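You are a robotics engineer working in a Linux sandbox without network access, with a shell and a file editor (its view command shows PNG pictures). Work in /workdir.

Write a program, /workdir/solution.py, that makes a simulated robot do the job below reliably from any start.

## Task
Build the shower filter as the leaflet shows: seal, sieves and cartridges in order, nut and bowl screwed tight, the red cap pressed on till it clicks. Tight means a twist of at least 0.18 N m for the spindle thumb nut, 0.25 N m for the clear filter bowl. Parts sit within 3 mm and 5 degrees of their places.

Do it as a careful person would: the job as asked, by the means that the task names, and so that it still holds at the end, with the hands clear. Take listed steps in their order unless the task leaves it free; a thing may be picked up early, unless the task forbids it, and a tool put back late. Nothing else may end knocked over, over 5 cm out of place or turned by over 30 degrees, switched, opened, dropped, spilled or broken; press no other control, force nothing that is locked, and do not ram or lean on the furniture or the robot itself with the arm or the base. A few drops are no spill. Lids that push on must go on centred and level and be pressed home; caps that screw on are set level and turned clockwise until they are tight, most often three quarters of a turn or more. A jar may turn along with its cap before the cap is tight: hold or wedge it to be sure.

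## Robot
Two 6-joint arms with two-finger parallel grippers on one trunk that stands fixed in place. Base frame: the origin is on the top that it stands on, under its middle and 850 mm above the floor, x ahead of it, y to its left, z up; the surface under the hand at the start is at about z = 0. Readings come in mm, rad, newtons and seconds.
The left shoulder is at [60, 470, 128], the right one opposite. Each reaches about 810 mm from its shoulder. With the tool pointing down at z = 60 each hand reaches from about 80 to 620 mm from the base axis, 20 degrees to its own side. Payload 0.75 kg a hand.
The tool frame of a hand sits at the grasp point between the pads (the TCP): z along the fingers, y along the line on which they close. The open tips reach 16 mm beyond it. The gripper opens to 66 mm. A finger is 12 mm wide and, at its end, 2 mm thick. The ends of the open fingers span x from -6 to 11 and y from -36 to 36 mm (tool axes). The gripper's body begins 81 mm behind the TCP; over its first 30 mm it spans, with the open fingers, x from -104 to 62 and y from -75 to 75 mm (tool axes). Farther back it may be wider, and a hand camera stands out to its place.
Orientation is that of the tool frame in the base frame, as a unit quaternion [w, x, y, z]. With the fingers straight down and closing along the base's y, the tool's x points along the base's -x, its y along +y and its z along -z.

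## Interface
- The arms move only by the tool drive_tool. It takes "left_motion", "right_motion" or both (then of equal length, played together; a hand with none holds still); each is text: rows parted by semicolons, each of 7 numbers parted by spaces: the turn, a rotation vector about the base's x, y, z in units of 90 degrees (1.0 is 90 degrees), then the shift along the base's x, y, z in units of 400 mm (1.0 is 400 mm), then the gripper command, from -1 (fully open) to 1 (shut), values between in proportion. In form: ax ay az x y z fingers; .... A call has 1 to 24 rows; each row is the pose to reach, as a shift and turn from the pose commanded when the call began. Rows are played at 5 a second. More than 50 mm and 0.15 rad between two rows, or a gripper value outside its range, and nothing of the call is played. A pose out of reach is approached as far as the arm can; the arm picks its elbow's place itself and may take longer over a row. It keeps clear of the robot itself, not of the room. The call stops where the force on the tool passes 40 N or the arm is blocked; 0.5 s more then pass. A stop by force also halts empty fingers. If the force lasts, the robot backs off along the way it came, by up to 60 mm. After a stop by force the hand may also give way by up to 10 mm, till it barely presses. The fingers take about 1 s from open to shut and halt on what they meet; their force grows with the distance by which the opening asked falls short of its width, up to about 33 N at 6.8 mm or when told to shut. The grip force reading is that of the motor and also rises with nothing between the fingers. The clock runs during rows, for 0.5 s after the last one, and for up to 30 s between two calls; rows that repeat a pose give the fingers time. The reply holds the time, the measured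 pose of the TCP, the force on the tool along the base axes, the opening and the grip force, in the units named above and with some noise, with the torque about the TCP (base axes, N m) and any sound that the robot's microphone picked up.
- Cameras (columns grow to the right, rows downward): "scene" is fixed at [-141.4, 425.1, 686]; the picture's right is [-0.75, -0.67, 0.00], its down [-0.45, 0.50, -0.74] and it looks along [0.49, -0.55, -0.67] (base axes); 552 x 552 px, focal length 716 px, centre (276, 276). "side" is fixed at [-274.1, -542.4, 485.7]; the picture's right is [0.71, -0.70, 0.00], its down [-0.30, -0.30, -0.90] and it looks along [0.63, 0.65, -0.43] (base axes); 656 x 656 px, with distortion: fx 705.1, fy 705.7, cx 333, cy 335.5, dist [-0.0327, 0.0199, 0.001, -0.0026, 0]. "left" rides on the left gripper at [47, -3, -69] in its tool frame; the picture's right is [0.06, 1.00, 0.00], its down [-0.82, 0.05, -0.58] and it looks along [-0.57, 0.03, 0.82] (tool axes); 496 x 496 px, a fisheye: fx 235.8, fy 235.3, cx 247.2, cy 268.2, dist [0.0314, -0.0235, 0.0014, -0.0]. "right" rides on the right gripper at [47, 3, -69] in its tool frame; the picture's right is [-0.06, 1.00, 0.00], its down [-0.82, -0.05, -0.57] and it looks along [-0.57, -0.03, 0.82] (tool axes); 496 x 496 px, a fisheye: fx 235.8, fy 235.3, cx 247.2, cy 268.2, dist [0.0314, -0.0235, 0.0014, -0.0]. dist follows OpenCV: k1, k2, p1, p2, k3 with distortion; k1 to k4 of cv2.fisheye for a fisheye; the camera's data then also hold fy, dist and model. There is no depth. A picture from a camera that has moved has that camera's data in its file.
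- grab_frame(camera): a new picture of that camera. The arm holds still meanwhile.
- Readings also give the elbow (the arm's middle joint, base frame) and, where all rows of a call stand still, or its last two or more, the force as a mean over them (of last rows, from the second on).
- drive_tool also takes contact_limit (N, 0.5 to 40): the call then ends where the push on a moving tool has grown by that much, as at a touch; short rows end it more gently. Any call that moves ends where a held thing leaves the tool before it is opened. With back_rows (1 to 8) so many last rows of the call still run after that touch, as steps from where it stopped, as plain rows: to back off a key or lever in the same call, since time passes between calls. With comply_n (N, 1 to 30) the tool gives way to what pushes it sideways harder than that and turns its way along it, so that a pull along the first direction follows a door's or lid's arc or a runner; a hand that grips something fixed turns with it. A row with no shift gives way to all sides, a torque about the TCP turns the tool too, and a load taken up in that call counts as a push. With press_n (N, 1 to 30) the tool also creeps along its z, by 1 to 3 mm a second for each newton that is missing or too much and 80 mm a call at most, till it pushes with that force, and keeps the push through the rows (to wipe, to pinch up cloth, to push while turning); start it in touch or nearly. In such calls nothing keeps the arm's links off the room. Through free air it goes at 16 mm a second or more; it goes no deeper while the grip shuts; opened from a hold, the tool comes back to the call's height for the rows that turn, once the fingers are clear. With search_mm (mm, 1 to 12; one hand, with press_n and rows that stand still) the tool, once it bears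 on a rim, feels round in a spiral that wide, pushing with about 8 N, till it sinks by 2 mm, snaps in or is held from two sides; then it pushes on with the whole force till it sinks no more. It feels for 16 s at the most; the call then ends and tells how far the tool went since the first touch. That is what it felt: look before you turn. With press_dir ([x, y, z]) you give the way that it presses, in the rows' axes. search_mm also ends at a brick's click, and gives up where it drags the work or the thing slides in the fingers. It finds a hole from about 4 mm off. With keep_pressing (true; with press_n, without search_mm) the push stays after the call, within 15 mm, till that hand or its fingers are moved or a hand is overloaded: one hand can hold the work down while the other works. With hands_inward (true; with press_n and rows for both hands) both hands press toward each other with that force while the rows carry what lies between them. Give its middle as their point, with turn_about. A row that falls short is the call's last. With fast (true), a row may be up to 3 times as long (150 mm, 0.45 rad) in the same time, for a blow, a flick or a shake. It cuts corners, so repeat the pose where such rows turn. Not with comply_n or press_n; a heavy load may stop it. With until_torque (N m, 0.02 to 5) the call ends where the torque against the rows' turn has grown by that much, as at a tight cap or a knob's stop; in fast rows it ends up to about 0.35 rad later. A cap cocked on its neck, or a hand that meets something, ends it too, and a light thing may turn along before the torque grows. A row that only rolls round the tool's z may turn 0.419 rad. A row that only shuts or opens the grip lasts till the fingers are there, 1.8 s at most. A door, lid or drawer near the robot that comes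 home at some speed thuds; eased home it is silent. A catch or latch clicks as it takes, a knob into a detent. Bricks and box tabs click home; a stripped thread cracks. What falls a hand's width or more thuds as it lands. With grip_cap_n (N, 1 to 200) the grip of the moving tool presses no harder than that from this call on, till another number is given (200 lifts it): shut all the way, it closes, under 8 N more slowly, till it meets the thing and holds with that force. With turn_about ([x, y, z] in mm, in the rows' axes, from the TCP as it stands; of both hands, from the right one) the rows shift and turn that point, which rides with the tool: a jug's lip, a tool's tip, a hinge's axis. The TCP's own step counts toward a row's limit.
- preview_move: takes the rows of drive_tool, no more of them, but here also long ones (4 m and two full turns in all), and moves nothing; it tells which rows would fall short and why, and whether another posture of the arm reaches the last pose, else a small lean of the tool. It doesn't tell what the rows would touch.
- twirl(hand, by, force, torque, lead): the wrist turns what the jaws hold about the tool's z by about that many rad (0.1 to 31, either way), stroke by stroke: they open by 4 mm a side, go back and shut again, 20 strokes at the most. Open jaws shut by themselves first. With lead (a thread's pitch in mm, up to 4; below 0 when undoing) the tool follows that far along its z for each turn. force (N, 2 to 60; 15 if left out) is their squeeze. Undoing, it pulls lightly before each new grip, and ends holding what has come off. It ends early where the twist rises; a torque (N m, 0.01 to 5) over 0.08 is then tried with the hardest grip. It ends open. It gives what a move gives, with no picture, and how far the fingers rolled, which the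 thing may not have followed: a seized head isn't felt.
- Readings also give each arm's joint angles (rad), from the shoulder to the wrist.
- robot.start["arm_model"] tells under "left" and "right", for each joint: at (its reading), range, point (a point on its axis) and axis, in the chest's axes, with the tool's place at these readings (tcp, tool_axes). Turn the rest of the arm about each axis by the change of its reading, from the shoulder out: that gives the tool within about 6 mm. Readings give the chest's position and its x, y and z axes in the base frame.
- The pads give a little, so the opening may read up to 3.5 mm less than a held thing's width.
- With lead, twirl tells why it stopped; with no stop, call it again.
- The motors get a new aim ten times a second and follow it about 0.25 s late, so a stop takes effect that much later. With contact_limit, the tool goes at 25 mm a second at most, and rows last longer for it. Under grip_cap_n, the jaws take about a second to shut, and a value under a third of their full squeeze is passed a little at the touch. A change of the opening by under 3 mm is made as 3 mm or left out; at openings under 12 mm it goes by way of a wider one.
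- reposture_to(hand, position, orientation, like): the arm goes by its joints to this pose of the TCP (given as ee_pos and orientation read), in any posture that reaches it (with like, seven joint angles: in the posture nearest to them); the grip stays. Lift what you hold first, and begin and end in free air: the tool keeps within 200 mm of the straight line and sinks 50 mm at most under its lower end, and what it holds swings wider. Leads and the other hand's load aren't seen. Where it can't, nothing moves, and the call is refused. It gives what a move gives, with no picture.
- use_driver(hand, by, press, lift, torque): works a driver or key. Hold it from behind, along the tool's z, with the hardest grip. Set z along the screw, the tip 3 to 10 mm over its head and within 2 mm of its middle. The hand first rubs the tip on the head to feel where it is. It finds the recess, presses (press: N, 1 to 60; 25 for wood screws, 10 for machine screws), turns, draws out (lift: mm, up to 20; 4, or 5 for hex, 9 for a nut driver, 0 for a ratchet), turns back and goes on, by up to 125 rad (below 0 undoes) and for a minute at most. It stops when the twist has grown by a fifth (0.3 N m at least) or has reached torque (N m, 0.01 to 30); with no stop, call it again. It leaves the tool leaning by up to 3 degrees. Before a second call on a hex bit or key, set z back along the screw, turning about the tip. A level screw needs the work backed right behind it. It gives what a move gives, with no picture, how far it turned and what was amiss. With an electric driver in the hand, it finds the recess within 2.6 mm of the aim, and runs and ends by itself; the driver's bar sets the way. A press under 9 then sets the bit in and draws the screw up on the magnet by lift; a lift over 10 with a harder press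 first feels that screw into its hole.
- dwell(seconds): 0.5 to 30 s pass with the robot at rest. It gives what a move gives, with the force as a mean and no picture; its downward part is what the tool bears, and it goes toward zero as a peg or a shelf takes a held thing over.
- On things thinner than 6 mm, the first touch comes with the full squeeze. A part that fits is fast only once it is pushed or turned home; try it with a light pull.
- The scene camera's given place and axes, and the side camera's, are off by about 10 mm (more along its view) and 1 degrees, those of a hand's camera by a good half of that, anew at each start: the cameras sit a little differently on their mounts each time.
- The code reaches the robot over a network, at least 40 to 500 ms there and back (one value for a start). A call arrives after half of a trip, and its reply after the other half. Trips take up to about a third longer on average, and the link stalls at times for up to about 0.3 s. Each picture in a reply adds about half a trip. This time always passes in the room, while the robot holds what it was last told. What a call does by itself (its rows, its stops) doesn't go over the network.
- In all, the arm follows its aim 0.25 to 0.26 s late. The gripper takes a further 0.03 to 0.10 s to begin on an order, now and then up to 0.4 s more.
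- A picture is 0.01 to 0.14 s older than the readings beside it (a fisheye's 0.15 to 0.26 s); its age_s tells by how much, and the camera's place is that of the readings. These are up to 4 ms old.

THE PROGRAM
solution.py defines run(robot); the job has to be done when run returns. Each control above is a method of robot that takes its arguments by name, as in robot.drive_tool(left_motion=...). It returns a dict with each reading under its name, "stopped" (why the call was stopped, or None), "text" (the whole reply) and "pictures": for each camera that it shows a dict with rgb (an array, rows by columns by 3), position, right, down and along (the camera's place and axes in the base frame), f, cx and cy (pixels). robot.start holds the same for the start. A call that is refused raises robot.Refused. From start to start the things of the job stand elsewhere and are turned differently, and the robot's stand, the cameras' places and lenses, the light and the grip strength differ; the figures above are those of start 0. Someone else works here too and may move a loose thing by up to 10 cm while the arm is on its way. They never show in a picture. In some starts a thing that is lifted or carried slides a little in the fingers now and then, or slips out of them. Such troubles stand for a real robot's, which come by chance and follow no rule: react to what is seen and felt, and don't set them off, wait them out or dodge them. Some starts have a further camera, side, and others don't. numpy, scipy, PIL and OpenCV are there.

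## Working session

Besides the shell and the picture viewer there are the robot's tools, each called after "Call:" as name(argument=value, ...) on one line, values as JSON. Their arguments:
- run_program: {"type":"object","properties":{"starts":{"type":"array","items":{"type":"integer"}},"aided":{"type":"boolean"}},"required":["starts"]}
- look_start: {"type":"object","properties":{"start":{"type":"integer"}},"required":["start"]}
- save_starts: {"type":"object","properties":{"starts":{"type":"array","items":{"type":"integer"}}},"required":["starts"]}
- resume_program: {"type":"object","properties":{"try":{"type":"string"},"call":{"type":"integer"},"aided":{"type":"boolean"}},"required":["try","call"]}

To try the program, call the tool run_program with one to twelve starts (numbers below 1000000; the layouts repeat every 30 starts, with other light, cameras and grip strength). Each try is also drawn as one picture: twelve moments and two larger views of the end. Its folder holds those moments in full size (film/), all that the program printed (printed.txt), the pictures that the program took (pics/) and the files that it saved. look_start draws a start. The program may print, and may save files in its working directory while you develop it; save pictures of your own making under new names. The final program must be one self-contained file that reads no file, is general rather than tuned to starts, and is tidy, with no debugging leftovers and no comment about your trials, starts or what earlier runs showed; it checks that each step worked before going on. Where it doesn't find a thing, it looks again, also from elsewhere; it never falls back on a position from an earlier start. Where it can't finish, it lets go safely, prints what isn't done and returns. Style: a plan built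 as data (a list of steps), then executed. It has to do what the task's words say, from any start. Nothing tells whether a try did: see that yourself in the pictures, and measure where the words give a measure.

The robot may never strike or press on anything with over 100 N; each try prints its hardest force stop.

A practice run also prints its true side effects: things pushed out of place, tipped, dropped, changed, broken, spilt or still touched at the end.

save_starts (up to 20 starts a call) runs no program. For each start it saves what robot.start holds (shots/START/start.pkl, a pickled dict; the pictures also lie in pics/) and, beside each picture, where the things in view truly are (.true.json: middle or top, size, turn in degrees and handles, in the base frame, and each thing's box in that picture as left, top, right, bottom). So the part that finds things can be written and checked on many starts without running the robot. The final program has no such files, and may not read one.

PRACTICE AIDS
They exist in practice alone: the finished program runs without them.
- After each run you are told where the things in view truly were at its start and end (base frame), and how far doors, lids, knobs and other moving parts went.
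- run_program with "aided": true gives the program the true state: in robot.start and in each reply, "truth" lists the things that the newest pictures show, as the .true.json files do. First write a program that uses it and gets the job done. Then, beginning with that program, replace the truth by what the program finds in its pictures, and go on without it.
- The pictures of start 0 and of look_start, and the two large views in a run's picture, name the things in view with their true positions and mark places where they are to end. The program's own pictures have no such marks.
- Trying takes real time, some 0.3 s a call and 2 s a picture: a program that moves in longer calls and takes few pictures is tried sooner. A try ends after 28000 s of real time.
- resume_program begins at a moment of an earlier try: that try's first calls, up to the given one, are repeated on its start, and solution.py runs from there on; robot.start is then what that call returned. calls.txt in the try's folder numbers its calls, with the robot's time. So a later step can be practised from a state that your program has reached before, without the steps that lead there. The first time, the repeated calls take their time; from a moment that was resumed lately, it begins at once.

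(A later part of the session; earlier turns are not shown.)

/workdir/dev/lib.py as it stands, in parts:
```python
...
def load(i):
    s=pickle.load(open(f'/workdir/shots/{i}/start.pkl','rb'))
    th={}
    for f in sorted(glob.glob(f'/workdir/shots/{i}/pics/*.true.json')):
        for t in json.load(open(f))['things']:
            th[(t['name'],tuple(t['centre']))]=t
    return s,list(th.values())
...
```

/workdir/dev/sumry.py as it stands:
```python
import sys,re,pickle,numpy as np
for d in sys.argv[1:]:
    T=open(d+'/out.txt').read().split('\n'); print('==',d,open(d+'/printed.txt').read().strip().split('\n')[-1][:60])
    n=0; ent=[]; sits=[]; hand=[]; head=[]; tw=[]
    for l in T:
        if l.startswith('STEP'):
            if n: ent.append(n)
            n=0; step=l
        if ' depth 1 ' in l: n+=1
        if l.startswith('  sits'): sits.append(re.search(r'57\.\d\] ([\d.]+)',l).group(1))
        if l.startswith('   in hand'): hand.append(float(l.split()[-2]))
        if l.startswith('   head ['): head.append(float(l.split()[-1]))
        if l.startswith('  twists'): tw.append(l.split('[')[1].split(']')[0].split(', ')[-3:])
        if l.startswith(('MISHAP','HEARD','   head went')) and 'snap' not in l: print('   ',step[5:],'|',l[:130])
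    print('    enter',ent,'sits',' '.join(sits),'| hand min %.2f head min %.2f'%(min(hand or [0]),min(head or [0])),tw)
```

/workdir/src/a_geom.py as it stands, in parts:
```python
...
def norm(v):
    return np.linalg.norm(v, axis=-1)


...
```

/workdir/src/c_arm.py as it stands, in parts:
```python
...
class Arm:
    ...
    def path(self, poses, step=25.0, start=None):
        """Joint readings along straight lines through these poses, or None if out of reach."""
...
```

Call:
run_program(starts=[91,92,94,96,98,105,107,108], aided=true)

```text
start 91: the program ran to its end; ended at 1616 s after 922 calls; force stops 0; side effects: none; picture: runs/040_start91/film.png
truly, at the start (base frame, mm): filter head middle [278.0, -45.0, 71.0], turned -97.0 degrees; seal ring middle [265.0, -305.0, 14.0], turned -90.0 degrees; sieve disc middle [334.0, 201.0, 8.0], turned -89.0 degrees; sieve disc middle [335.0, 141.0, 8.0], turned -89.0 degrees; white floss cartridge middle [263.0, 109.0, 15.0], turned -89.0 degrees; black carbon cartridge middle [262.0, 231.0, 15.0], turned -89.0 degrees; orange bead cartridge middle [263.0, 170.0, 15.0], turned -89.0 degrees; spindle thumb nut middle [260.0, -215.0, 11.0], turned -90.0 degrees; clear filter bowl middle [332.0, -220.0, 69.0], turned -90.0 degrees; red vent cap middle [340.0, -305.0, 12.0], turned -90.0 degrees; cartridge tray middle [298.0, 170.0, 6.0], turned -89.0 degrees; shower filter leaflet middle [550.0, -50.0, 133.0], turned -90.0 degrees; filter parts tray middle [300.0, -260.0, 6.0], turned -90.0 degrees
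truly, at the end (base frame, mm): filter head middle [277.0, -46.0, 71.0], turned -104.0 degrees; seal ring middle [278.0, -47.0, 33.0], turned -47.0 degrees; sieve disc middle [278.0, -46.0, 122.0], turned -97.0 degrees; sieve disc middle [277.0, -46.0, 48.0], turned -93.0 degrees; white floss cartridge middle [277.0, -45.0, 63.0], turned -53.0 degrees; black carbon cartridge middle [278.0, -45.0, 85.0], turned -96.0 degrees; orange bead cartridge middle [278.0, -45.0, 107.0], turned -142.0 degrees; spindle thumb nut middle [277.0, -46.0, 133.0], turned -86.0 degrees; clear filter bowl middle [277.0, -46.0, 100.0], turned -11.0 degrees; red vent cap middle [277.0, -46.0, 164.0], turned -48.0 degrees; filter parts tray middle [300.0, -260.0, 6.0], turned -90.0 degrees; cartridge tray middle [297.0, 170.0, 6.0], turned -89.0 degrees
The filter is built.

start 92: the program ran to its end; ended at 1392 s after 790 calls; force stops 0; side effects: none; picture: runs/040_start92/film.png
truly, at the start (base frame, mm): filter head middle [278.0, -42.0, 71.0], turned -105.0 degrees; seal ring middle [265.0, -305.0, 14.0], turned -90.0 degrees; sieve disc middle [333.0, 191.0, 8.0], turned -93.0 degrees; sieve disc middle [330.0, 131.0, 8.0], turned -93.0 degrees; white floss cartridge middle [257.0, 103.0, 15.0], turned -93.0 degrees; black carbon cartridge middle [263.0, 225.0, 15.0], turned -93.0 degrees; orange bead cartridge middle [260.0, 164.0, 15.0], turned -93.0 degrees; spindle thumb nut middle [260.0, -215.0, 11.0], turned -90.0 degrees; clear filter bowl middle [332.0, -220.0, 69.0], turned -90.0 degrees; red vent cap middle [340.0, -305.0, 12.0], turned -90.0 degrees; filter parts tray middle [300.0, -260.0, 6.0], turned -90.0 degrees; shower filter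 leaflet middle [550.0, -50.0, 133.0], turned -90.0 degrees; cartridge tray middle [295.0, 163.0, 6.0], turned -93.0 degrees
truly, at the end (base frame, mm): filter head middle [276.0, -38.0, 71.0], turned -108.0 degrees; seal ring middle [276.0, -38.0, 33.0], turned -43.0 degrees; sieve disc middle [276.0, -38.0, 48.0], turned -92.0 degrees; sieve disc middle [276.0, -38.0, 122.0], turned -97.0 degrees; white floss cartridge middle [276.0, -38.0, 63.0], turned -68.0 degrees; black carbon cartridge middle [277.0, -38.0, 85.0], turned -63.0 degrees; orange bead cartridge middle [276.0, -38.0, 107.0], turned -128.0 degrees; spindle thumb nut middle [276.0, -38.0, 133.0], turned -84.0 degrees; clear filter bowl middle [276.0, -38.0, 100.0], turned 81.0 degrees; red vent cap middle [276.0, -38.0, 164.0], turned -46.0 degrees; filter parts tray middle [300.0, -260.0, 6.0], turned -90.0 degrees; cartridge tray middle [295.0, 163.0, 6.0], turned -93.0 degrees
The filter is built.

start 94: the program ran to its end; ended at 1533 s after 842 calls; force stops 0; side effects: none; picture: runs/040_start94/film.png
truly, at the start (base frame, mm): filter head middle [269.0, -73.0, 71.0], turned -84.0 degrees; seal ring middle [210.0, -290.0, 14.0], turned -91.0 degrees; sieve disc middle [287.0, 190.0, 8.0], turned -90.0 degrees; sieve disc middle [287.0, 130.0, 8.0], turned -90.0 degrees; white floss cartridge middle [215.0, 99.0, 15.0], turned -90.0 degrees; black carbon cartridge middle [215.0, 221.0, 15.0], turned -90.0 degrees; orange bead cartridge middle [215.0, 160.0, 15.0], turned -90.0 degrees; spindle thumb nut middle [206.0, -200.0, 11.0], turned -91.0 degrees; clear filter bowl middle [278.0, -206.0, 69.0], turned -91.0 degrees; red vent cap middle [285.0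, -291.0, 12.0], turned -91.0 degrees; cartridge tray middle [250.0, 160.0, 6.0], turned -90.0 degrees; shower filter leaflet middle [500.0, -50.0, 133.0], turned -90.0 degrees; filter parts tray middle [246.0, -246.0, 6.0], turned -91.0 degrees
truly, at the end (base frame, mm): filter head middle [269.0, -74.0, 71.0], turned -83.0 degrees; seal ring middle [270.0, -74.0, 33.0], turned -69.0 degrees; sieve disc middle [270.0, -74.0, 122.0], turned -95.0 degrees; sieve disc middle [269.0, -74.0, 48.0], turned -91.0 degrees; white floss cartridge middle [270.0, -74.0, 63.0], turned -56.0 degrees; black carbon cartridge middle [270.0, -74.0, 85.0], turned -62.0 degrees; orange bead cartridge middle [269.0, -73.0, 107.0], turned -51.0 degrees; spindle thumb nut middle [269.0, -74.0, 133.0], turned -86.0 degrees; clear filter bowl middle [269.0, -74.0, 100.0], turned 17.0 degrees; red vent cap middle [269.0, -74.0, 164.0], turned -54.0 degrees; filter parts tray middle [246.0, -246.0, 6.0], turned -91.0 degrees; cartridge tray middle [250.0, 160.0, 6.0], turned -90.0 degrees; shower filter leaflet middle [500.0, -50.0, 133.0], turned -90.0 degrees
The filter is built.

start 96: the program ran to its end; ended at 1673 s after 951 calls; force stops 0; side effects: none; picture: runs/040_start96/film.png
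truly, at the start (base frame, mm): filter head middle [281.0, -85.0, 71.0], turned -81.0 degrees; seal ring middle [265.0, -305.0, 14.0], turned -90.0 degrees; sieve disc middle [337.0, 190.0, 8.0], turned -90.0 degrees; sieve disc middle [337.0, 130.0, 8.0], turned -90.0 degrees; white floss cartridge middle [265.0, 99.0, 15.0], turned -90.0 degrees; black carbon cartridge middle [265.0, 221.0, 15.0], turned -90.0 degrees; orange bead cartridge middle [265.0, 160.0, 15.0], turned -90.0 degrees; spindle thumb nut middle [260.0, -215.0, 11.0], turned -90.0 degrees; clear filter bowl middle [332.0, -220.0, 69.0], turned -90.0 degrees; red vent cap middle [340.0, -305.0, 12.0], turned -90.0 degrees; cartridge tray middle [300.0, 160.0, 6.0], turned -90.0 degrees; filter parts tray middle [300.0, -260.0, 6.0], turned -90.0 degrees; shower filter leaflet middle [550.0, -50.0, 133.0], turned -90.0 degrees
truly, at the end (base frame, mm): filter head middle [278.0, -85.0, 71.0], turned -82.0 degrees; seal ring middle [278.0, -85.0, 33.0], turned -53.0 degrees; sieve disc middle [278.0, -85.0, 48.0], turned -90.0 degrees; sieve disc middle [278.0, -86.0, 122.0], turned 39.0 degrees; white floss cartridge middle [278.0, -85.0, 63.0], turned -64.0 degrees; black carbon cartridge middle [278.0, -85.0, 85.0], turned -83.0 degrees; orange bead cartridge middle [278.0, -85.0, 107.0], turned -127.0 degrees; spindle thumb nut middle [278.0, -85.0, 133.0], turned -86.0 degrees; clear filter bowl middle [278.0, -85.0, 100.0], turned 78.0 degrees; red vent cap middle [278.0, -85.0, 164.0], turned -54.0 degrees; filter parts tray middle [300.0, -260.0, 6.0], turned -90.0 degrees; cartridge tray middle [300.0, 160.0, 6.0], turned -90.0 degrees
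lay the seal on the head: stopped in row 5 (right hand): the held thing left the tool; the commanded pose is now the measured one
stack the upper sieve: stopped in row 6 (left hand): the held thing left the tool; the commanded pose is now the measured one
The filter is built.

start 98: the program ran to its end; ended at 1586 s after 903 calls; force stops 0; side effects: none; picture: runs/040_start98/film.png
truly, at the start (base frame, mm): filter head middle [318.0, -90.0, 71.0], turned -91.0 degrees; seal ring middle [265.0, -305.0, 14.0], turned -90.0 degrees; sieve disc middle [337.0, 190.0, 8.0], turned -90.0 degrees; sieve disc middle [337.0, 130.0, 8.0], turned -90.0 degrees; white floss cartridge middle [265.0, 99.0, 15.0], turned -90.0 degrees; black carbon cartridge middle [265.0, 221.0, 15.0], turned -90.0 degrees; orange bead cartridge middle [265.0, 160.0, 15.0], turned -90.0 degrees; spindle thumb nut middle [260.0, -215.0, 11.0], turned -90.0 degrees; clear filter bowl middle [332.0, -220.0, 69.0], turned -90.0 degrees; red vent cap middle [340.0, -305.0, 12.0], turned -90.0 degrees; cartridge tray middle [300.0, 160.0, 6.0], turned -90.0 degrees; filter parts tray middle [300.0, -260.0, 6.0], turned -90.0 degrees; shower filter leaflet middle [550.0, -50.0, 133.0], turned -90.0 degrees
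truly, at the end (base frame, mm): filter head middle [321.0, -83.0, 71.0], turned -93.0 degrees; seal ring middle [321.0, -83.0, 33.0], turned -61.0 degrees; sieve disc middle [322.0, -82.0, 48.0], turned -92.0 degrees; sieve disc middle [322.0, -83.0, 122.0], turned -95.0 degrees; white floss cartridge middle [321.0, -83.0, 63.0], turned -64.0 degrees; black carbon cartridge middle [321.0, -83.0, 85.0], turned -57.0 degrees; orange bead cartridge middle [321.0, -83.0, 107.0], turned -139.0 degrees; spindle thumb nut middle [321.0, -83.0, 133.0], turned -89.0 degrees; clear filter bowl middle [321.0, -83.0, 100.0], turned 133.0 degrees; red vent cap middle [321.0, -83.0, 164.0], turned -59.0 degrees; filter parts tray middle [300.0, -260.0, 6.0], turned -90.0 degrees; cartridge tray middle [296.0, 157.0, 6.0], turned -89.0 degrees
The filter is built.

start 105: the program ran to its end; ended at 1449 s after 876 calls; force stops 0; side effects: none; picture: runs/040_start105/film.png
truly, at the start (base frame, mm): filter head middle [188.0, -39.0, 71.0], turned -85.0 degrees; seal ring middle [165.0, -255.0, 14.0], turned -90.0 degrees; sieve disc middle [237.0, 240.0, 8.0], turned -90.0 degrees; sieve disc middle [237.0, 180.0, 8.0], turned -90.0 degrees; white floss cartridge middle [165.0, 149.0, 15.0], turned -90.0 degrees; black carbon cartridge middle [165.0, 271.0, 15.0], turned -90.0 degrees; orange bead cartridge middle [165.0, 210.0, 15.0], turned -90.0 degrees; spindle thumb nut middle [160.0, -165.0, 11.0], turned -90.0 degrees; clear filter bowl middle [232.0, -170.0, 69.0], turned -90.0 degrees; red vent cap middle [240.0, -255.0, 12.0], turned -90.0 degrees; shower filter leaflet middle [450.0, 0.0, 133.0], turned -90.0 degrees; filter parts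 tray middle [200.0, -210.0, 6.0], turned -90.0 degrees; cartridge tray middle [200.0, 210.0, 6.0], turned -90.0 degrees; small orange t-shirt middle [798.0, 230.0, 35.0], its own corners (two of the hem, then the upper outer ends) [[879.0, 225.0, 2.0], [803.0, 207.0, 1.0], [782.0, 328.0, 1.0], [859.0, 157.0, 3.0]], the middle of its top edge [706.0, 283.0, 2.0], 17% lying open
truly, at the end (base frame, mm): filter head middle [185.0, -40.0, 71.0], turned -88.0 degrees; seal ring middle [186.0, -40.0, 33.0], turned -56.0 degrees; sieve disc middle [185.0, -40.0, 122.0], turned -141.0 degrees; sieve disc middle [185.0, -39.0, 48.0], turned -103.0 degrees; white floss cartridge middle [185.0, -39.0, 63.0], turned -82.0 degrees; black carbon cartridge middle [186.0, -39.0, 85.0], turned -76.0 degrees; orange bead cartridge middle [185.0, -40.0, 107.0], turned -90.0 degrees; spindle thumb nut middle [185.0, -40.0, 133.0], turned -76.0 degrees; clear filter bowl middle [185.0, -40.0, 100.0], turned -20.0 degrees; red vent cap middle [185.0, -40.0, 164.0], turned -61.0 degrees; filter parts tray middle [200.0, -210.0, 6.0], turned -90.0 degrees; cartridge tray middle [203.0, 211.0, 6.0], turned -89.0 degrees; shower filter leaflet middle [450.0, 0.0, 133.0], turned -90.0 degrees
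The filter is built.

start 107: the program ran to its end; ended at 1463 s after 940 calls; force stops 0; side effects: none; picture: runs/040_start107/film.png
truly, at the start (base frame, mm): filter head middle [280.0, -45.0, 71.0], turned -69.0 degrees; seal ring middle [266.0, -293.0, 14.0], turned -92.0 degrees; sieve disc middle [337.0, 190.0, 8.0], turned -90.0 degrees; sieve disc middle [337.0, 130.0, 8.0], turned -90.0 degrees; white floss cartridge middle [265.0, 99.0, 15.0], turned -90.0 degrees; black carbon cartridge middle [265.0, 221.0, 15.0], turned -90.0 degrees; orange bead cartridge middle [265.0, 160.0, 15.0], turned -90.0 degrees; spindle thumb nut middle [264.0, -203.0, 11.0], turned -92.0 degrees; clear filter bowl middle [335.0, -210.0, 69.0], turned -92.0 degrees; red vent cap middle [341.0, -295.0, 12.0], turned -92.0 degrees; cartridge tray middle [300.0, 160.0, 6.0], turned -90.0 degrees; filter parts tray middle [302.0, -249.0, 6.0], turned -92.0 degrees; shower filter leaflet middle [550.0, -50.0, 133.0], turned -90.0 degrees
truly, at the end (base frame, mm): filter head middle [277.0, -41.0, 71.0], turned -70.0 degrees; seal ring middle [277.0, -40.0, 33.0], turned -18.0 degrees; sieve disc middle [277.0, -41.0, 122.0], turned -98.0 degrees; sieve disc middle [277.0, -41.0, 48.0], turned -92.0 degrees; white floss cartridge middle [277.0, -40.0, 63.0], turned -48.0 degrees; black carbon cartridge middle [277.0, -40.0, 85.0], turned -60.0 degrees; orange bead cartridge middle [277.0, -40.0, 107.0], turned -141.0 degrees; spindle thumb nut middle [277.0, -41.0, 133.0], turned -109.0 degrees; clear filter bowl middle [277.0, -41.0, 100.0], turned 56.0 degrees; red vent cap middle [277.0, -41.0, 164.0], turned -60.0 degrees; filter parts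 tray middle [302.0, -253.0, 6.0], turned -91.0 degrees; cartridge tray middle [295.0, 161.0, 6.0], turned -90.0 degrees
The filter is built.

start 108: the program ran to its end; ended at 1585 s after 846 calls; force stops 0; side effects: none; picture: runs/040_start108/film.png
truly, at the start (base frame, mm): filter head middle [313.0, -74.0, 71.0], turned -80.0 degrees; seal ring middle [259.0, -289.0, 14.0], turned -88.0 degrees; sieve disc middle [336.0, 190.0, 8.0], turned -90.0 degrees; sieve disc middle [336.0, 130.0, 8.0], turned -90.0 degrees; white floss cartridge middle [264.0, 99.0, 15.0], turned -90.0 degrees; black carbon cartridge middle [264.0, 221.0, 15.0], turned -90.0 degrees; orange bead cartridge middle [264.0, 160.0, 15.0], turned -90.0 degrees; spindle thumb nut middle [250.0, -200.0, 11.0], turned -88.0 degrees; clear filter bowl middle [323.0, -202.0, 69.0], turned -88.0 degrees; red vent cap middle [334.0, -287.0, 12.0], turned -88.0 degrees; cartridge tray middle [299.0, 160.0, 6.0], turned -90.0 degrees; filter parts tray middle [292.0, -243.0, 6.0], turned -88.0 degrees; shower filter leaflet middle [550.0, -50.0, 133.0], turned -90.0 degrees
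truly, at the end (base frame, mm): filter head middle [314.0, -73.0, 71.0], turned -79.0 degrees; seal ring middle [315.0, -73.0, 33.0], turned -75.0 degrees; sieve disc middle [314.0, -73.0, 48.0], turned -87.0 degrees; sieve disc middle [314.0, -72.0, 122.0], turned -128.0 degrees; white floss cartridge middle [314.0, -74.0, 63.0], turned -86.0 degrees; black carbon cartridge middle [314.0, -73.0, 85.0], turned -74.0 degrees; orange bead cartridge middle [314.0, -73.0, 107.0], turned -89.0 degrees; spindle thumb nut middle [314.0, -73.0, 133.0], turned -88.0 degrees; clear filter bowl middle [314.0, -73.0, 100.0], turned 58.0 degrees; red vent cap middle [314.0, -73.0, 164.0], turned -64.0 degrees; filter parts tray middle [292.0, -243.0, 6.0], turned -88.0 degrees; cartridge tray middle [303.0, 161.0, 6.0], turned -91.0 degrees
The filter is built.
```

```bash
cd /workdir; python3 dev/sumry.py runs/040_start*; grep -c "again z" runs/040_start*/out.txt; grep -n -B6 -A22 "MISHAP" runs/040_start96/out.txt | cut -c1-200
```

```text
== runs/040_start105 The filter is built.
    enter [1, 1, 1, 1, 1, 1, 1] sits 0.78 0.7 0.89 0.71 0.88 0.83 0.73 0.64 0.8 0.74 0.89 0.92 | hand min 0.62 head min 0.47 [['0.3', '0.33', '0.37'], ['0.42', '0.47', '0.49']]
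== runs/040_start107 The filter is built.
    enter [1, 9, 1, 1, 1, 1, 1] sits 0.81 0.77 0.88 0.81 0.85 0.83 0.69 0.73 0.82 0.79 0.9 0.89 | hand min 0.52 head min 0.47 [['0.33', '0.3', '0.37'], ['0.37', '0.47', '0.46']]
== runs/040_start108 The filter is built.
    enter [1, 1, 1, 1, 1, 1, 1] sits 0.81 0.75 0.83 0.8 0.83 0.8 0.73 0.7 0.83 0.85 0.9 0.92 | hand min 0.59 head min 0.43 [['0.23', '0.37', '0.39'], ['0.41', '0.47', '0.47']]
== runs/040_start91 The filter is built.
    enter [1, 3, 1, 1, 1, 1, 1] sits 0.81 0.78 0.88 0.66 0.82 0.74 0.61 0.71 0.67 0.69 0.72 0.81 | hand min 0.42 head min 0.41 [['0.33', '0.36', '0.34'], ['0.35', '0.45', '0.59']]
== runs/040_start92 The filter is built.
    enter [1, 1, 1, 1, 2, 1, 1] sits 0.76 0.71 0.87 0.77 0.84 0.8 0.77 0.72 0.82 0.77 0.91 0.92 | hand min 0.59 head min 0.45 [['0.33', '0.31', '0.38'], ['0.34', '0.53', '0.55']]
== runs/040_start94 The filter is built.
    enter [1, 1, 1, 1, 1, 1, 1] sits 0.83 0.71 0.84 0.74 0.82 0.76 0.75 0.7 0.86 0.83 0.89 0.92 | hand min 0.58 head min 0.48 [['0.34', '0.31', '0.33'], ['0.37', '0.5', '0.64']]
== runs/040_start96 The filter is built.
    lay the seal on the head 0 | MISHAP stopped in row 5 (right hand): the held thing left the tool; the commanded pose is now the measured one
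    stack the upper sieve 0 | HEARD 336 thud
    stack the upper sieve 0 | MISHAP stopped in row 6 (left hand): the held thing left the tool; the commanded pose is now the measured one
    enter [1, 1, 1, 2, 1, 7, 1] sits 0.88 0.76 0.88 0.78 0.9 0.73 0.67 0.69 0.65 0.87 0.83 0.9 0.94 | hand min 0.56 head min 0.41 [['0.33', '0.34', '0.33'], ['0.28', '0.53', '0.55']]
== runs/040_start98 The filter is built.
    enter [2, 1, 1, 1, 1, 2, 1] sits 0.81 0.78 0.9 0.7 0.79 0.77 0.72 0.7 0.73 0.75 0.88 0.89 | hand min 0.54 head min 0.45 [['0.31', '0.28', '0.35'], ['0.38', '0.5', '0.5']]
runs/040_start105/out.txt:2
runs/040_start107/out.txt:1
runs/040_start108/out.txt:0
runs/040_start91/out.txt:4
runs/040_start92/out.txt:1
runs/040_start94/out.txt:0
runs/040_start96/out.txt:0
runs/040_start98/out.txt:2
47-   in hand [10.2 24.9 14.3] change [-0.   0.1  0.5] [-0.1  0.2  0.1] 0.78 3.5
48-   head [285.9 -80.1   0.3] moved [0.1 0.1 0.3] 0.56
49-  off [ 0.1 -0.3 -1.4] tilt [ 0.1  0.6 57.3]
50-  78 r z 130 [-0.2 -1.3 -0. ] F [0.1 0.6 1.6] M [ -9.   0. -10.] w 3.5 8.1  
51-  79 r z 113 [-0.4 -0.7  0.4] F [0.9 1.1 1.2] M [ -9.   2. -10.] w 3.5 8.4  
52-STOPPED 80 stopped in row 5 (right hand): the held thing left the tool; the commanded pose is now the measured one
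53:MISHAP stopped in row 5 (right hand): the held thing left the tool; the commanded pose is now the measured one
54-STEP lay the seal on the head 1
55-   head [286.6 -80.8   0.9] moved [ 0.7 -0.7  0.9] 0.65
56-  sits seal ring [0.2 0.2 1.3] [-0.6 -1.3 57.3] 0.88 [np.float64(0.21), np.float64(0.19)]
57-   truth filter head [281.0, -85.0, 71.0] [0.0, 142.0] yaw -81.0 tilt 0 
58-   truth seal ring [281.0, -84.0, 33.0] [30.0, 35.0] yaw -52.0 tilt 0 
59-CHECKPOINT s2 94
60-STEP stack the lower sieve 0
61-   find white cartridge 0.75 [270.4 102.1   4. ] 1
62-   find orange cartridge 0.88 [270.1 163.2   4. ] 1
63-   find upper sieve 0.86 [342.3 133.7   4. ] 1
64-   find lower sieve 0.8 [342.1 193.7   4. ] 1
65-  close up lower sieve [342.1 193.2   4. ] [-0.1 -0.5  0. ] 0.74
66-  105 l down [0.5 0.  0.4] F [-0.2  0.   1.3] M [ -6.  10. -10.] w 48.0 0.0  
67-  107 l shut [0.6 0.2 0.1] F [ 0.6 -0.1  1.9] M [-12.   5.  -3.] w 33.0 10.2  
68-   in hand [ 7.7 -0.2 17.6] change [-1.2 -0.2 -0.2] [ 0.   0.3 -0. ] 0.91 33.0
69-  swing 1.1102230246251565e-16
70-   in hand [ 9.1 -0.2 19.4] change [1.5 0.  1.8] [-2.1 -0.7  1.5] 0.8 32.5
71-   head [286.6 -80.4   0.4] moved [0.  0.4 0.4] 0.55
72-   in hand [ 9.2 -0.1 19. ] change [ 0.   0.1 -0.4] [ 0.2 -0.9 -0.2] 0.65 32.5
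73-   head [286.5 -80.7   1. ] moved [-0.1 -0.3  1. ] 0.55
74-  off [-0.3  0.4 -0.5] tilt [-0.9 -0.4 57.3]
75-  128 l depth 1 [-0.2  0.   2.7] F [-0.6  0.6  1. ] M [ 3.  4. -1.] w 32.5 9.0  
--
184-  329 l down [ 0.1 -0.8  2.1] F [1.6 0.2 2.3] M [ 0. 11. -6.] w 47.8 0.1  
185-  331 l shut [-1.2 -1.2  1.8] F [-1.8  1.7 -0.7] M [ -1. -12.  10.] w 32.6 10.2  
186-   in hand [ 9.1 -0.1 18.1] change [-1.1 -0.1 -0.8] [ 0.2  0.3 -0.1] 0.86 32.6
187-  swing 1.1102230246251565e-16
188-HEARD 336 thud
189-STOPPED 336 stopped in row 6 (left hand): the held thing left the tool; the commanded pose is now the measured one
190:MISHAP stopped in row 6 (left hand): the held thing left the tool; the commanded pose is now the measured one
191-STEP stack the upper sieve 1
192-   head [285.9 -76.9   0.9] moved [0.2 0.5 0.9] 0.53
193-  sits upper sieve [-0.8 -0.9 -7.5] [-0.   0.1 57.3] 0.73 [np.float64(0.0), np.float64(0.0)]
194-   truth filter head [280.0, -81.0, 71.0] [0.0, 142.0] yaw -81.0 tilt 0 
195-   truth sieve disc [280.0, -81.0, 48.0] [44.0, 52.0] yaw -90.0 tilt 0 
196-   truth sieve disc [333.0, 114.0, 8.0] [4.0, 12.0] yaw 47.0 tilt 180 
197-   find upper sieve 0.81 [338.6 117.1   4. ] 4
198-   find upper sieve 0.84 [338.4 117.    4. ] 1
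199-  close up upper sieve [338.5 116.9   4. ] [ 0.1 -0.1  0. ] 0.84
200-  366 l down [ 0.1  0.2 -0.2] F [-0.2  0.8  2.5] M [  2.   7. -12.] w 47.7 0.0  
201-  368 l shut [0.3 0.2 0.2] F [-1.3  1.3 -0.4] M [0. 2. 1.] w 32.8 9.9  
202-   in hand [ 7.2 -0.  17.1] change [-1.5 -0.  -0.9] [ 0.4  0.2 -0.3] 0.89 32.8
203-  swing 1.1102230246251565e-16
204-   in hand [ 7.5 -0.  16.9] change [ 0.3 -0.  -0.2] [-0.8 -0.3  0.5] 0.78 32.8
205-   head [285.9 -76.7   0.2] moved [-0.   0.2  0.2] 0.47
206-   in hand [ 7.5 -0.1 16.9] change [ 0.  -0.1 -0. ] [-0.4  0.2  0.3] 0.56 32.8
207-   head [285.7 -77.4   0.9] moved [-0.1 -0.8  0.9] 0.49
208-  off [0.4 1.  0.4] tilt [ 0.4 -0.4 57.3]
209-   in hand [ 7.5 -0.1 16.7] change [ 0.1 -0.  -0.2] [ 0. -0. -0.] 0.68 32.8
210-   head [286.1 -78.    0.8] moved [ 0.3 -0.6  0.8] 0.46
211-  off [-0.2  0.3 -0.1] tilt [-0.1  0.3 57.3]
212-  396 l depth 1 [-0.1  0.2  1.6] F [ 0.7 -0.6  2.4] M [11.  3. -1.] w 32.8 10.0  
```

```bash
cd /workdir/dev && cat > jumps.py <<'E'
import pickle,sys,numpy as np,glob,os
for d in sys.argv[1:]:
    if not os.path.exists(d+'/log.pkl'): continue
    L=pickle.load(open(d+'/log.pkl','rb')); last={}
    for i,(n,kw,o) in enumerate(L):
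        for t in o.get('truth') or []:
            if t['name']=='sieve disc': continue
            c=np.array(t['centre']); k=t['name']
            if k in last and t['foot_top_z'][0]<13 and last[k][2]<13 and np.linalg.norm(c-last[k][0])>9: print(d,k,last[k][1],last[k][0],'->',i,c,t['tilt'])
            last[k]=(c,i,t['foot_top_z'][0])
E
python3 jumps.py ../runs/03[5-8]* ../runs/040*; cd ..; awk '/STEP stack the white/,/CHECKPOINT/' runs/040_start107/out.txt | grep -v find | cut -c1-140 | head -90
```

```text
../runs/035_start9 seal ring 106 [ 172. -250.   16.] -> 107 [ 168. -261.   14.] 0
../runs/035_start9 clear filter bowl 106 [ 241. -161.   69.] -> 107 [ 241. -171.   69.] 0
../runs/035_start9 red vent cap 106 [ 245. -242.   12.] -> 107 [ 241. -252.   12.] 0
../runs/035_start9 filter parts tray 106 [ 205. -196.    6.] -> 107 [ 203. -205.    6.] 0
STEP stack the white cartridge 0
  close up white cartridge [263.7  97.4   4. ] [-1.   0.3  0. ] 0.71
  155 l down [ 0.3 -0.6  0.5] F [1.8 1.3 4.5] M [ 4.  1. -8.] w 47.5 0.0  
  157 l shut [ 0.4 -0.8  0.5] F [ 1.9 -0.9  0.5] M [-2. 14. -8.] w 32.8 10.2  
   in hand [ 9.4 -0.2 16.1] change [-0.1 -0.2 -1.7] [-0.9 -0.2  0.7] 0.91 32.8
  swing 1.1102230246251565e-16
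   in hand [ 9.1  0.1 16.5] change [-0.3  0.2  0.4] [-0.  -0.3  0. ] 0.69 32.8
   head [277.2 -41.4   0.4] moved [0.2 0.1 0.4] 0.6
   in hand [ 9.4 -0.2 16.3] change [ 0.2 -0.3 -0.3] [-0.   0.2  0. ] 0.62 32.8
   head [277.2 -41.7   0.7] moved [ 0.1 -0.3  0.7] 0.65
  off [-0.6  0.6 -0.5] tilt [ 0.2  0.1 57.3]
   in hand [ 9.4 -0.2 16.3] change [-0.   0.1  0. ] [-0.  -0.1  0. ] 0.62 32.8
   head [277.2 -41.6   0.7] moved [-0.   0.1  0.7] 0.66
  off [ 0.  -0.2 -0.9] tilt [-0.  -0.3 57.3]
  184 l depth 1 [ 0.7 -0.6  2.5] F [-0.2  0.   8.2] M [15. 10.  0.] w 32.8 9.5  
   in hand [ 5.1  0.6 20.5] change [-4.2  0.8  4.2] [-1.2 -0.9  0.9] 0.63 32.8
   head [277.4 -41.4   0.6] moved [0.2 0.2 0.6] 0.61
  off [ 3.1 -4.5 -2.1] tilt [-0.  -1.8 57.3]
   in hand [ 6.2  0.1 19.2] change [ 1.1 -0.5 -1.2] [-0.3  0.3  0.2] 0.62 32.8
   head [277.1 -41.5   0.7] moved [-0.3 -0.   0.7] 0.67
  off [-0.8  1.5 -0.8] tilt [ 0.6 -0.3 57.3]
   in hand [ 6.   0.4 19.5] change [-0.3  0.3  0.3] [ 0.  -0.2 -0. ] 0.58 32.8
   head [277.3 -41.4   0.6] moved [0.1 0.  0.6] 0.65
  off [ 0.4  0.1 -0.2] tilt [-0.4 -0.1 57.3]
  204 l depth 1 [ 0.7 -0.6  2.1] F [ 0.5 -0.8  6.9] M [10.  7.  3.] w 32.8 9.9  
   in hand [ 5.9  0.6 19.7] change [-0.1  0.2  0.1] [ 0.1  0.  -0.1] 0.54 32.8
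   head [277.3 -41.6   0.8] moved [-0.  -0.1  0.8] 0.66
  off [ 0.5  0.2 -0.3] tilt [-0.1  0.1 57.3]
  211 l depth 1 [0.1 0.2 2. ] F [1.4 0.1 5. ] M [15. 10. -3.] w 32.8 10.0  
  212 l depth 4 [ 0.8 -1.3  4.9] F [-0.2 -0.3  7.6] M [15.  5. -1.] w 32.8 9.9  
   in hand [ 6.   0.4 19.5] change [ 0.1 -0.2 -0.2] [-0.1 -0.1  0.1] 0.58 32.8
   head [277.1 -41.6   0.8] moved [-0.2  0.   0.8] 0.65
  off [ 0.3  0.1 -0.2] tilt [ 0.1 -0.3 57.3]
  219 l depth 1 [ 0.6 -0.4  2. ] F [1.1 0.4 4.4] M [17.  5.  1.] w 32.8 10.3  
  220 l depth 4 [ 0.6 -1.1  4.8] F [0.3 0.8 5.4] M [15.  1. -1.] w 32.8 9.8  
  221 l depth 7 [ 1.3 -2.1  8.1] F [ 0.4 -0.9  8.4] M [ 1. -4.  2.] w 32.8 9.8  
   in hand [ 6.9  0.2 18.5] change [ 0.9 -0.2 -1. ] [-0.1  0.4  0. ] 0.52 32.8
   head [277.2 -41.6   0.7] moved [ 0.1 -0.   0.7] 0.64
  off [-1.2  1.4 -0.9] tilt [ 0.5 -0.1 57.3]
   in hand [ 5.3  0.7 20.2] change [-1.6  0.6  1.8] [ 0.2 -0.4 -0.1] 0.59 32.8
   head [277.3 -41.5   0.6] moved [0.1 0.1 0.6] 0.65
  off [ 1.3 -1.8 -1.7] tilt [-0.3  0.  57.3]
   in hand [ 6.   0.1 19.4] change [ 0.7 -0.6 -0.8] [-0.1  0.3  0. ] 0.54 32.8
   head [277.3 -41.5   0.7] moved [-0.  -0.   0.7] 0.66
  off [-0.8  1.  -0.5] tilt [ 0.2  0.2 57.3]
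   in hand [ 6.   0.3 19.5] change [-0.   0.2  0.1] [ 0.1  0.2 -0.1] 0.53 32.8
   head [277.1 -41.6   0.8] moved [-0.3 -0.   0.8] 0.66
  off [ 0.2  0.4 -0.4] tilt [ 0.2  0.2 57.3]
  244 l depth 1 [-0.1  0.1  2.1] F [ 0.9 -1.8  4.4] M [14.  9. -2.] w 32.8 9.9  
  245 l depth 4 [ 0.6 -0.7  5.1] F [-0.6 -0.7  6.1] M [14.  2.  0.] w 32.8 9.8  
   in hand [ 5.4  0.5 20.2] change [-0.6  0.2  0.7] [-0.  -0.5  0. ] 0.55 32.8
   head [277.2 -41.5   0.6] moved [0.1 0.1 0.6] 0.64
  off [ 0.6 -0.4 -0.8] tilt [-0.3 -0.2 57.3]
  252 l depth 1 [ 0.6 -1.2  2.1] F [0.1 0.9 6.2] M [-9. -1.  1.] w 32.8 10.0  
   in hand [ 6.2  0.5 19.2] change [ 0.9  0.1 -0.9] [-0.   0.3  0. ] 0.59 32.8
   head [277.1 -41.6   0.7] moved [-0.1 -0.1  0.7] 0.67
  off [-0.   1.5 -0.5] tilt [ 0.4 -0.1 57.3]
   in hand [ 6.2  0.5 19.3] change [-0.1 -0.   0.1] [ 0.   0.1 -0. ] 0.57 32.8
   head [277.2 -41.5   0.7] moved [0.1 0.1 0.7] 0.64
  off [-0.4  0.2 -0.2] tilt [ 0.2 -0.  57.3]
  268 l depth 1 [ 0.5 -0.2  2. ] F [ 0.3 -0.2  4.6] M [12.  4. -1.] w 32.8 9.4  
  269 l depth 4 [ 0.9 -0.7  5.1] F [0.2 0.5 7.8] M [12. 10.  3.] w 32.8 9.4  
   in hand [ 7.4  0.  17.9] change [ 1.3 -0.5 -1.4] [-0.4 -0.1  0.3] 0.57 32.8
   head [277.3 -41.5   0.7] moved [0.1 0.  0.7] 0.67
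  off [-1.4  1.9 -0.4] tilt [ 0.  -0.6 57.3]
   in hand [ 9.4 -0.3 15.8] change [ 2.  -0.3 -2.1] [ 0.1  1.  -0.1] 0.63 32.8
   head [277.2 -41.5   0.8] moved [-0.1 -0.1  0.8] 0.67
  off [-1.6  3.1 -0.2] tilt [ 0.9  0.5 57.3]
   in hand [ 9.4 -0.2 15.7] change [ 0.   0.1 -0.1] [ 0.1  0.1 -0.1] 0.52 32.8
   head [277.3 -41.6   0.8] moved [ 0.1 -0.   0.8] 0.66
  off [ 0.1  0.5 -0.7] tilt [ 0.2 -0.1 57.3]
  292 l depth 1 [0.1 0.4 2.9] F [-1.2  3.4  4.9] M [16.  5. -1.] w 32.8 9.7  
  293 l depth 4 [ 0.5 -0.7  6.1] F [-0.5  0.2  6.5] M [19.  4. -1.] w 32.8 9.6  
   in hand [ 8.4  0.3 17.1] change [-1.   0.5  1.3] [ 1.  -0.1 -0.8] 0.59 32.8
   head [277.2 -41.6   0.7] moved [-0.1 -0.   0.7] 0.65
  off [ 1.2 -1.4 -1. ] tilt [-0.7  1.1 57.3]
   in hand [ 5.   0.5 20.5] change [-3.4  0.2  3.5] [-0.7 -1.2  0.5] 0.63 32.8
   head [277.2 -41.6   0.8] moved [-0.  -0.   0.8] 0.65
  off [ 2.2 -4.4 -0.6] tilt [-0.9 -1.2 57.3]
   in hand [ 8.6  0.5 16.9] change [ 3.6 -0.  -3.7] [-0.1  0.9  0.1] 0.59 32.8
   head [277.1 -41.7   0.9] moved [-0.1 -0.1  0.9] 0.65
  off [-1.7  5.1 -0.1] tilt [ 1.   0.2 57.3]
   in hand [ 9.6 -0.2 15.6] change [ 1.  -0.7 -1.3] [-0.5  0.2  0.4] 0.57 32.8
   head [277.2 -41.6   0.8] moved [0.1 0.1 0.8] 0.63
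  off [-1.6  1.4 -0.2] tilt [ 0.5 -0.5 57.3]
  319 l depth 1 [-0.9 -0.1  2.7] F [-1.8  1.7  5.2] M [19.  8. -3.] w 32.8 9.4  
  320 l depth 4 [-0.6 -1.3  3.1] F [-1.6  1.5  0.8] M [-8. -6. -1.] w 32.8 9.8  
  321 l depth 7 [-1.1 -0.8  1.1] F [-1.4 -0.2  2.2] M [17.  2.  0.] w 32.8 9.4  
  322 l z 121 [-0.2 -2.1  7.5] F [-1.2 -1.2 10.1] M [10. 14.  2.] w 32.8 9.9  
  324 l again z 121 [-1.1  0.4  1.3] F [-0.6 -2.2  2.2] M [ 8.  3. -2.] w 32.8 10.2  Traceback (most recent call last):
  File "/workdir/dev/jumps.py", line 10, in <module>
    last[k]=(c,i,t['foot_top_z'][0])
                 ~^^^^^^^^^^^^^^
KeyError: 'foot_top_z'
```

```bash
cd /workdir; awk '/STEP set the nut/,/CHECKPOINT/' runs/040_start96/out.txt | grep -v find | cut -c1-140 | head -70; grep -h "in hand" runs/040_start9[68]/out.txt | awk -F'change \\[' '{split($2,a,"]"); split(a[1],b," "); if (b[1]^2+b[2]^2+b[3]^2>9) print}' | head -30
```

```text
STEP set the nut on the spindle 0
  close up thumb nut [ 267. -210.    4.] [-0.2 -0.1  0. ] 0.55
  420 r down [0.2 1.7 0.7] F [-0.4  1.1  2.5] M [-10.  -3.  -8.] w 40.3 0.0  
  422 r shut [0.3 2.7 1. ] F [0.2 0.5 0.3] M [-10.  -2.  -5.] w 24.5 9.8  
   in hand [12.2  0.4 16.5] change [ 0.8  0.4 -2.6] [-0.8 -0.5  0.6] 0.8 24.5
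  swing 1.1102230246251565e-16
   in hand [11.9  0.3 17. ] change [-0.3 -0.1  0.5] [ 0.2  0.2 -0.2] 0.69 24.5
   head [285.6 -77.1   1. ] moved [-0.2  0.1  1. ] 0.53
   in hand [11.8  0.2 17.2] change [-0.1 -0.   0.2] [ 0.1  0.1 -0.1] 0.79 24.5
   head [285.7 -77.1   1.2] moved [ 0.1 -0.1  1.2] 0.55
  off [ 0.3  0.1 -0.4] tilt [-0.2  0.1 57.3]
  439 r depth 1 [ 1.3 -0.1  1.5] F [0.9 0.1 5.8] M [-13.  12.  -3.] w 24.5 10.3  
   in hand [11.9  0.2 17. ] change [ 0.1 -0.  -0.2] [-0.7 -0.2  0.5] 0.82 24.5
   head [285.9 -77.2   1.2] moved [ 0.2 -0.1  1.2] 0.53
  off [-0.3 -0.5 -1.5] tilt [ 0.9  0.4 57.3]
  447 r depth 1 [-0.   0.1  1.3] F [-2.  -1.2  3.9] M [-15.   8.  -3.] w 24.5 10.1  
  448 r depth 4 [0.5 0.3 3.7] F [-1.6 -0.7  6.5] M [-16.   9.  -6.] w 24.6 10.1  
   in hand [12.2  0.2 16.5] change [ 0.3  0.  -0.5] [-3.6  0.3  2.9] 0.83 24.5
   head [285.6 -77.1   1.1] moved [-0.3  0.1  1.1] 0.52
  off [ 0.1 -0.5  0. ] tilt [ 3.6  3.  57.1]
   in hand [12.4  0.2 16. ] change [ 0.3 -0.  -0.5] [-0.1  0.   0.1] 0.84 24.5
   head [285.4 -77.    1.1] moved [-0.2  0.1  1.1] 0.51
  off [-0.3 -1.  -0.5] tilt [ 0.1  0.2 57.3]
   in hand [12.4  0.2 16.1] change [-0.  -0.   0.1] [ 0.   0.1 -0. ] 0.88 24.5
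   head [285.5 -77.1   1.1] moved [ 0.1 -0.1  1.1] 0.53
  off [ 0.1  0.4 -0.4] tilt [-0.2 -0.2 57.3]
  465 r depth 1 [0.2 0.7 1.2] F [-1.2 -0.6  4.2] M [-9. 10. -4.] w 24.5 9.9  
  466 r depth 4 [0.6 1.  3.6] F [-2.1  0.2  7.1] M [-11.  10.  -6.] w 24.6 10.7  
   in hand [12.5  0.4 15.9] change [ 0.   0.2 -0.2] [-2.3 -0.3  2.1] 0.86 24.5
   head [285.4 -77.1   1. ] moved [-0.1  0.   1. ] 0.49
  off [-0.5 -0.4 -0.1] tilt [ 2.7  1.8 57.2]
   in hand [12.4  0.4 16. ] change [-0.  -0.   0.1] [ 0. -0. -0.] 0.75 24.5
   head [285.2 -77.    0.9] moved [-0.2  0.1  0.9] 0.47
  off [0.2 0.  0.1] tilt [-0.  -0.2 57.3]
  479 r depth 1 [ 1.4 -0.1  1.5] F [-0.2 -0.2  4.5] M [ -9.   2. -10.] w 24.5 10.0  
  480 r depth 4 [1.3 0.8 3.9] F [ 0.4 -0.5  7.1] M [-13.   6. -12.] w 24.6 9.9  
   in hand [12.5  0.1 15.4] change [ 0.  -0.2 -0.6] [-2.   0.4  2.1] 0.84 24.5
   head [285.4 -77.    1. ] moved [0.2 0.  1. ] 0.47
  off [-0.1 -0.7  0.1] tilt [ 2.2  2.  57.2]
   in hand [13.   0.2 14.4] change [ 0.5  0.1 -1. ] [-0.2 -0.2  0.2] 0.71 24.5
   head [285.3 -77.    0.6] moved [-0.1  0.   0.6] 0.42
  off [-0.7 -1.1 -0.2] tilt [ 0.5 -0.  57.3]
   in hand [12.7  0.2 15. ] change [-0.3 -0.   0.6] [ 0.2  0.  -0.2] 0.83 24.5
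   head [286.3 -78.4   0.3] moved [ 1.  -1.4  0.3] 0.43
  off [-0.7  1.3 -1. ] tilt [-0.2  0.2 57.3]
   in hand [12.6  0.2 15.2] change [-0.1 -0.   0.2] [-0.   0.1  0. ] 0.9 24.5
   head [286.5 -78.    0.7] moved [0.2 0.4 0.7] 0.43
  off [ 0.3 -0.5  0.1] tilt [-0.   0.2 57.3]
  506 r depth 1 [ 1.4 -0.5  1.4] F [-0.7 -0.4  3.8] M [-12.   5.  -9.] w 24.5 9.8  
  507 r depth 4 [1.6 0.6 4.4] F [-1.  -1.2  5.6] M [ -8.   3. -11.] w 24.5 10.3  
   in hand [12.6  0.2 15. ] change [ 0.1  0.1 -0.2] [-0.2 -0.1  0.2] 0.84 24.5
   head [286.5 -78.5   0.2] moved [ 0.1 -0.5  0.2] 0.44
  off [-0.1  0.3 -0.4] tilt [ 0.3  0.2 57.3]
  515 r depth 1 [ 0.4 -0.7  1.6] F [-0.1  0.4  3.1] M [-8.  2. -8.] w 24.5 10.5  
  516 r depth 4 [0.3 0.2 4.4] F [-0.6 -0.4  6.4] M [-10.   6.  -8.] w 24.5 10.0  
   in hand [12.5  0.2 15. ] change [-0.1 -0.  -0. ] [-0.4 -0.2  0.5] 0.81 24.5
   head [286.6 -78.1   0.6] moved [0.1 0.4 0.6] 0.41
  off [-0.1 -0.6 -1.2] tilt [ 0.8  0.5 57.3]
  524 r depth 1 [ 0.2 -0.6  1.2] F [-1.3 -0.7  3.2] M [-13.   6.  -9.] w 24.5 10.1  
  525 r depth 4 [0.7 0.  3.6] F [-1.8 -1.3  4.9] M [-14.   7.  -9.] w 24.6 9.7  
  526 r depth 7 [0.5 0.2 5.2] F [-0.1  1.2  2.9] M [-14.   9. -10.] w 24.5 10.1  
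   head [286.  -77.2   0.8] moved [-0.6  0.9  0.8] 0.6
  sits thumb nut [-0.  -0.2  0.5] [-1.5  0.2 57.3] 0.69 [np.float64(0.44), np.float64(0.6)]
   truth filter head [280.0, -81.0, 71.0] [0.0, 142.0] yaw -81.0 tilt 0 
   truth spindle thumb nut [280.0, -81.0, 140.0] [133.0, 147.0] yaw -76.0 tilt 0 
CHECKPOINT s8 534
   in hand [10.1 25.1 14.1] change [ 1.8  0.1 -3.7] [-0.3 -0.8  0.3] 0.87 3.4
   in hand [  2.2   0.5 104.1] change [ 1.7 -0.7  3.8] [-1.1  0.3  0. ] 0.61 51.4
```

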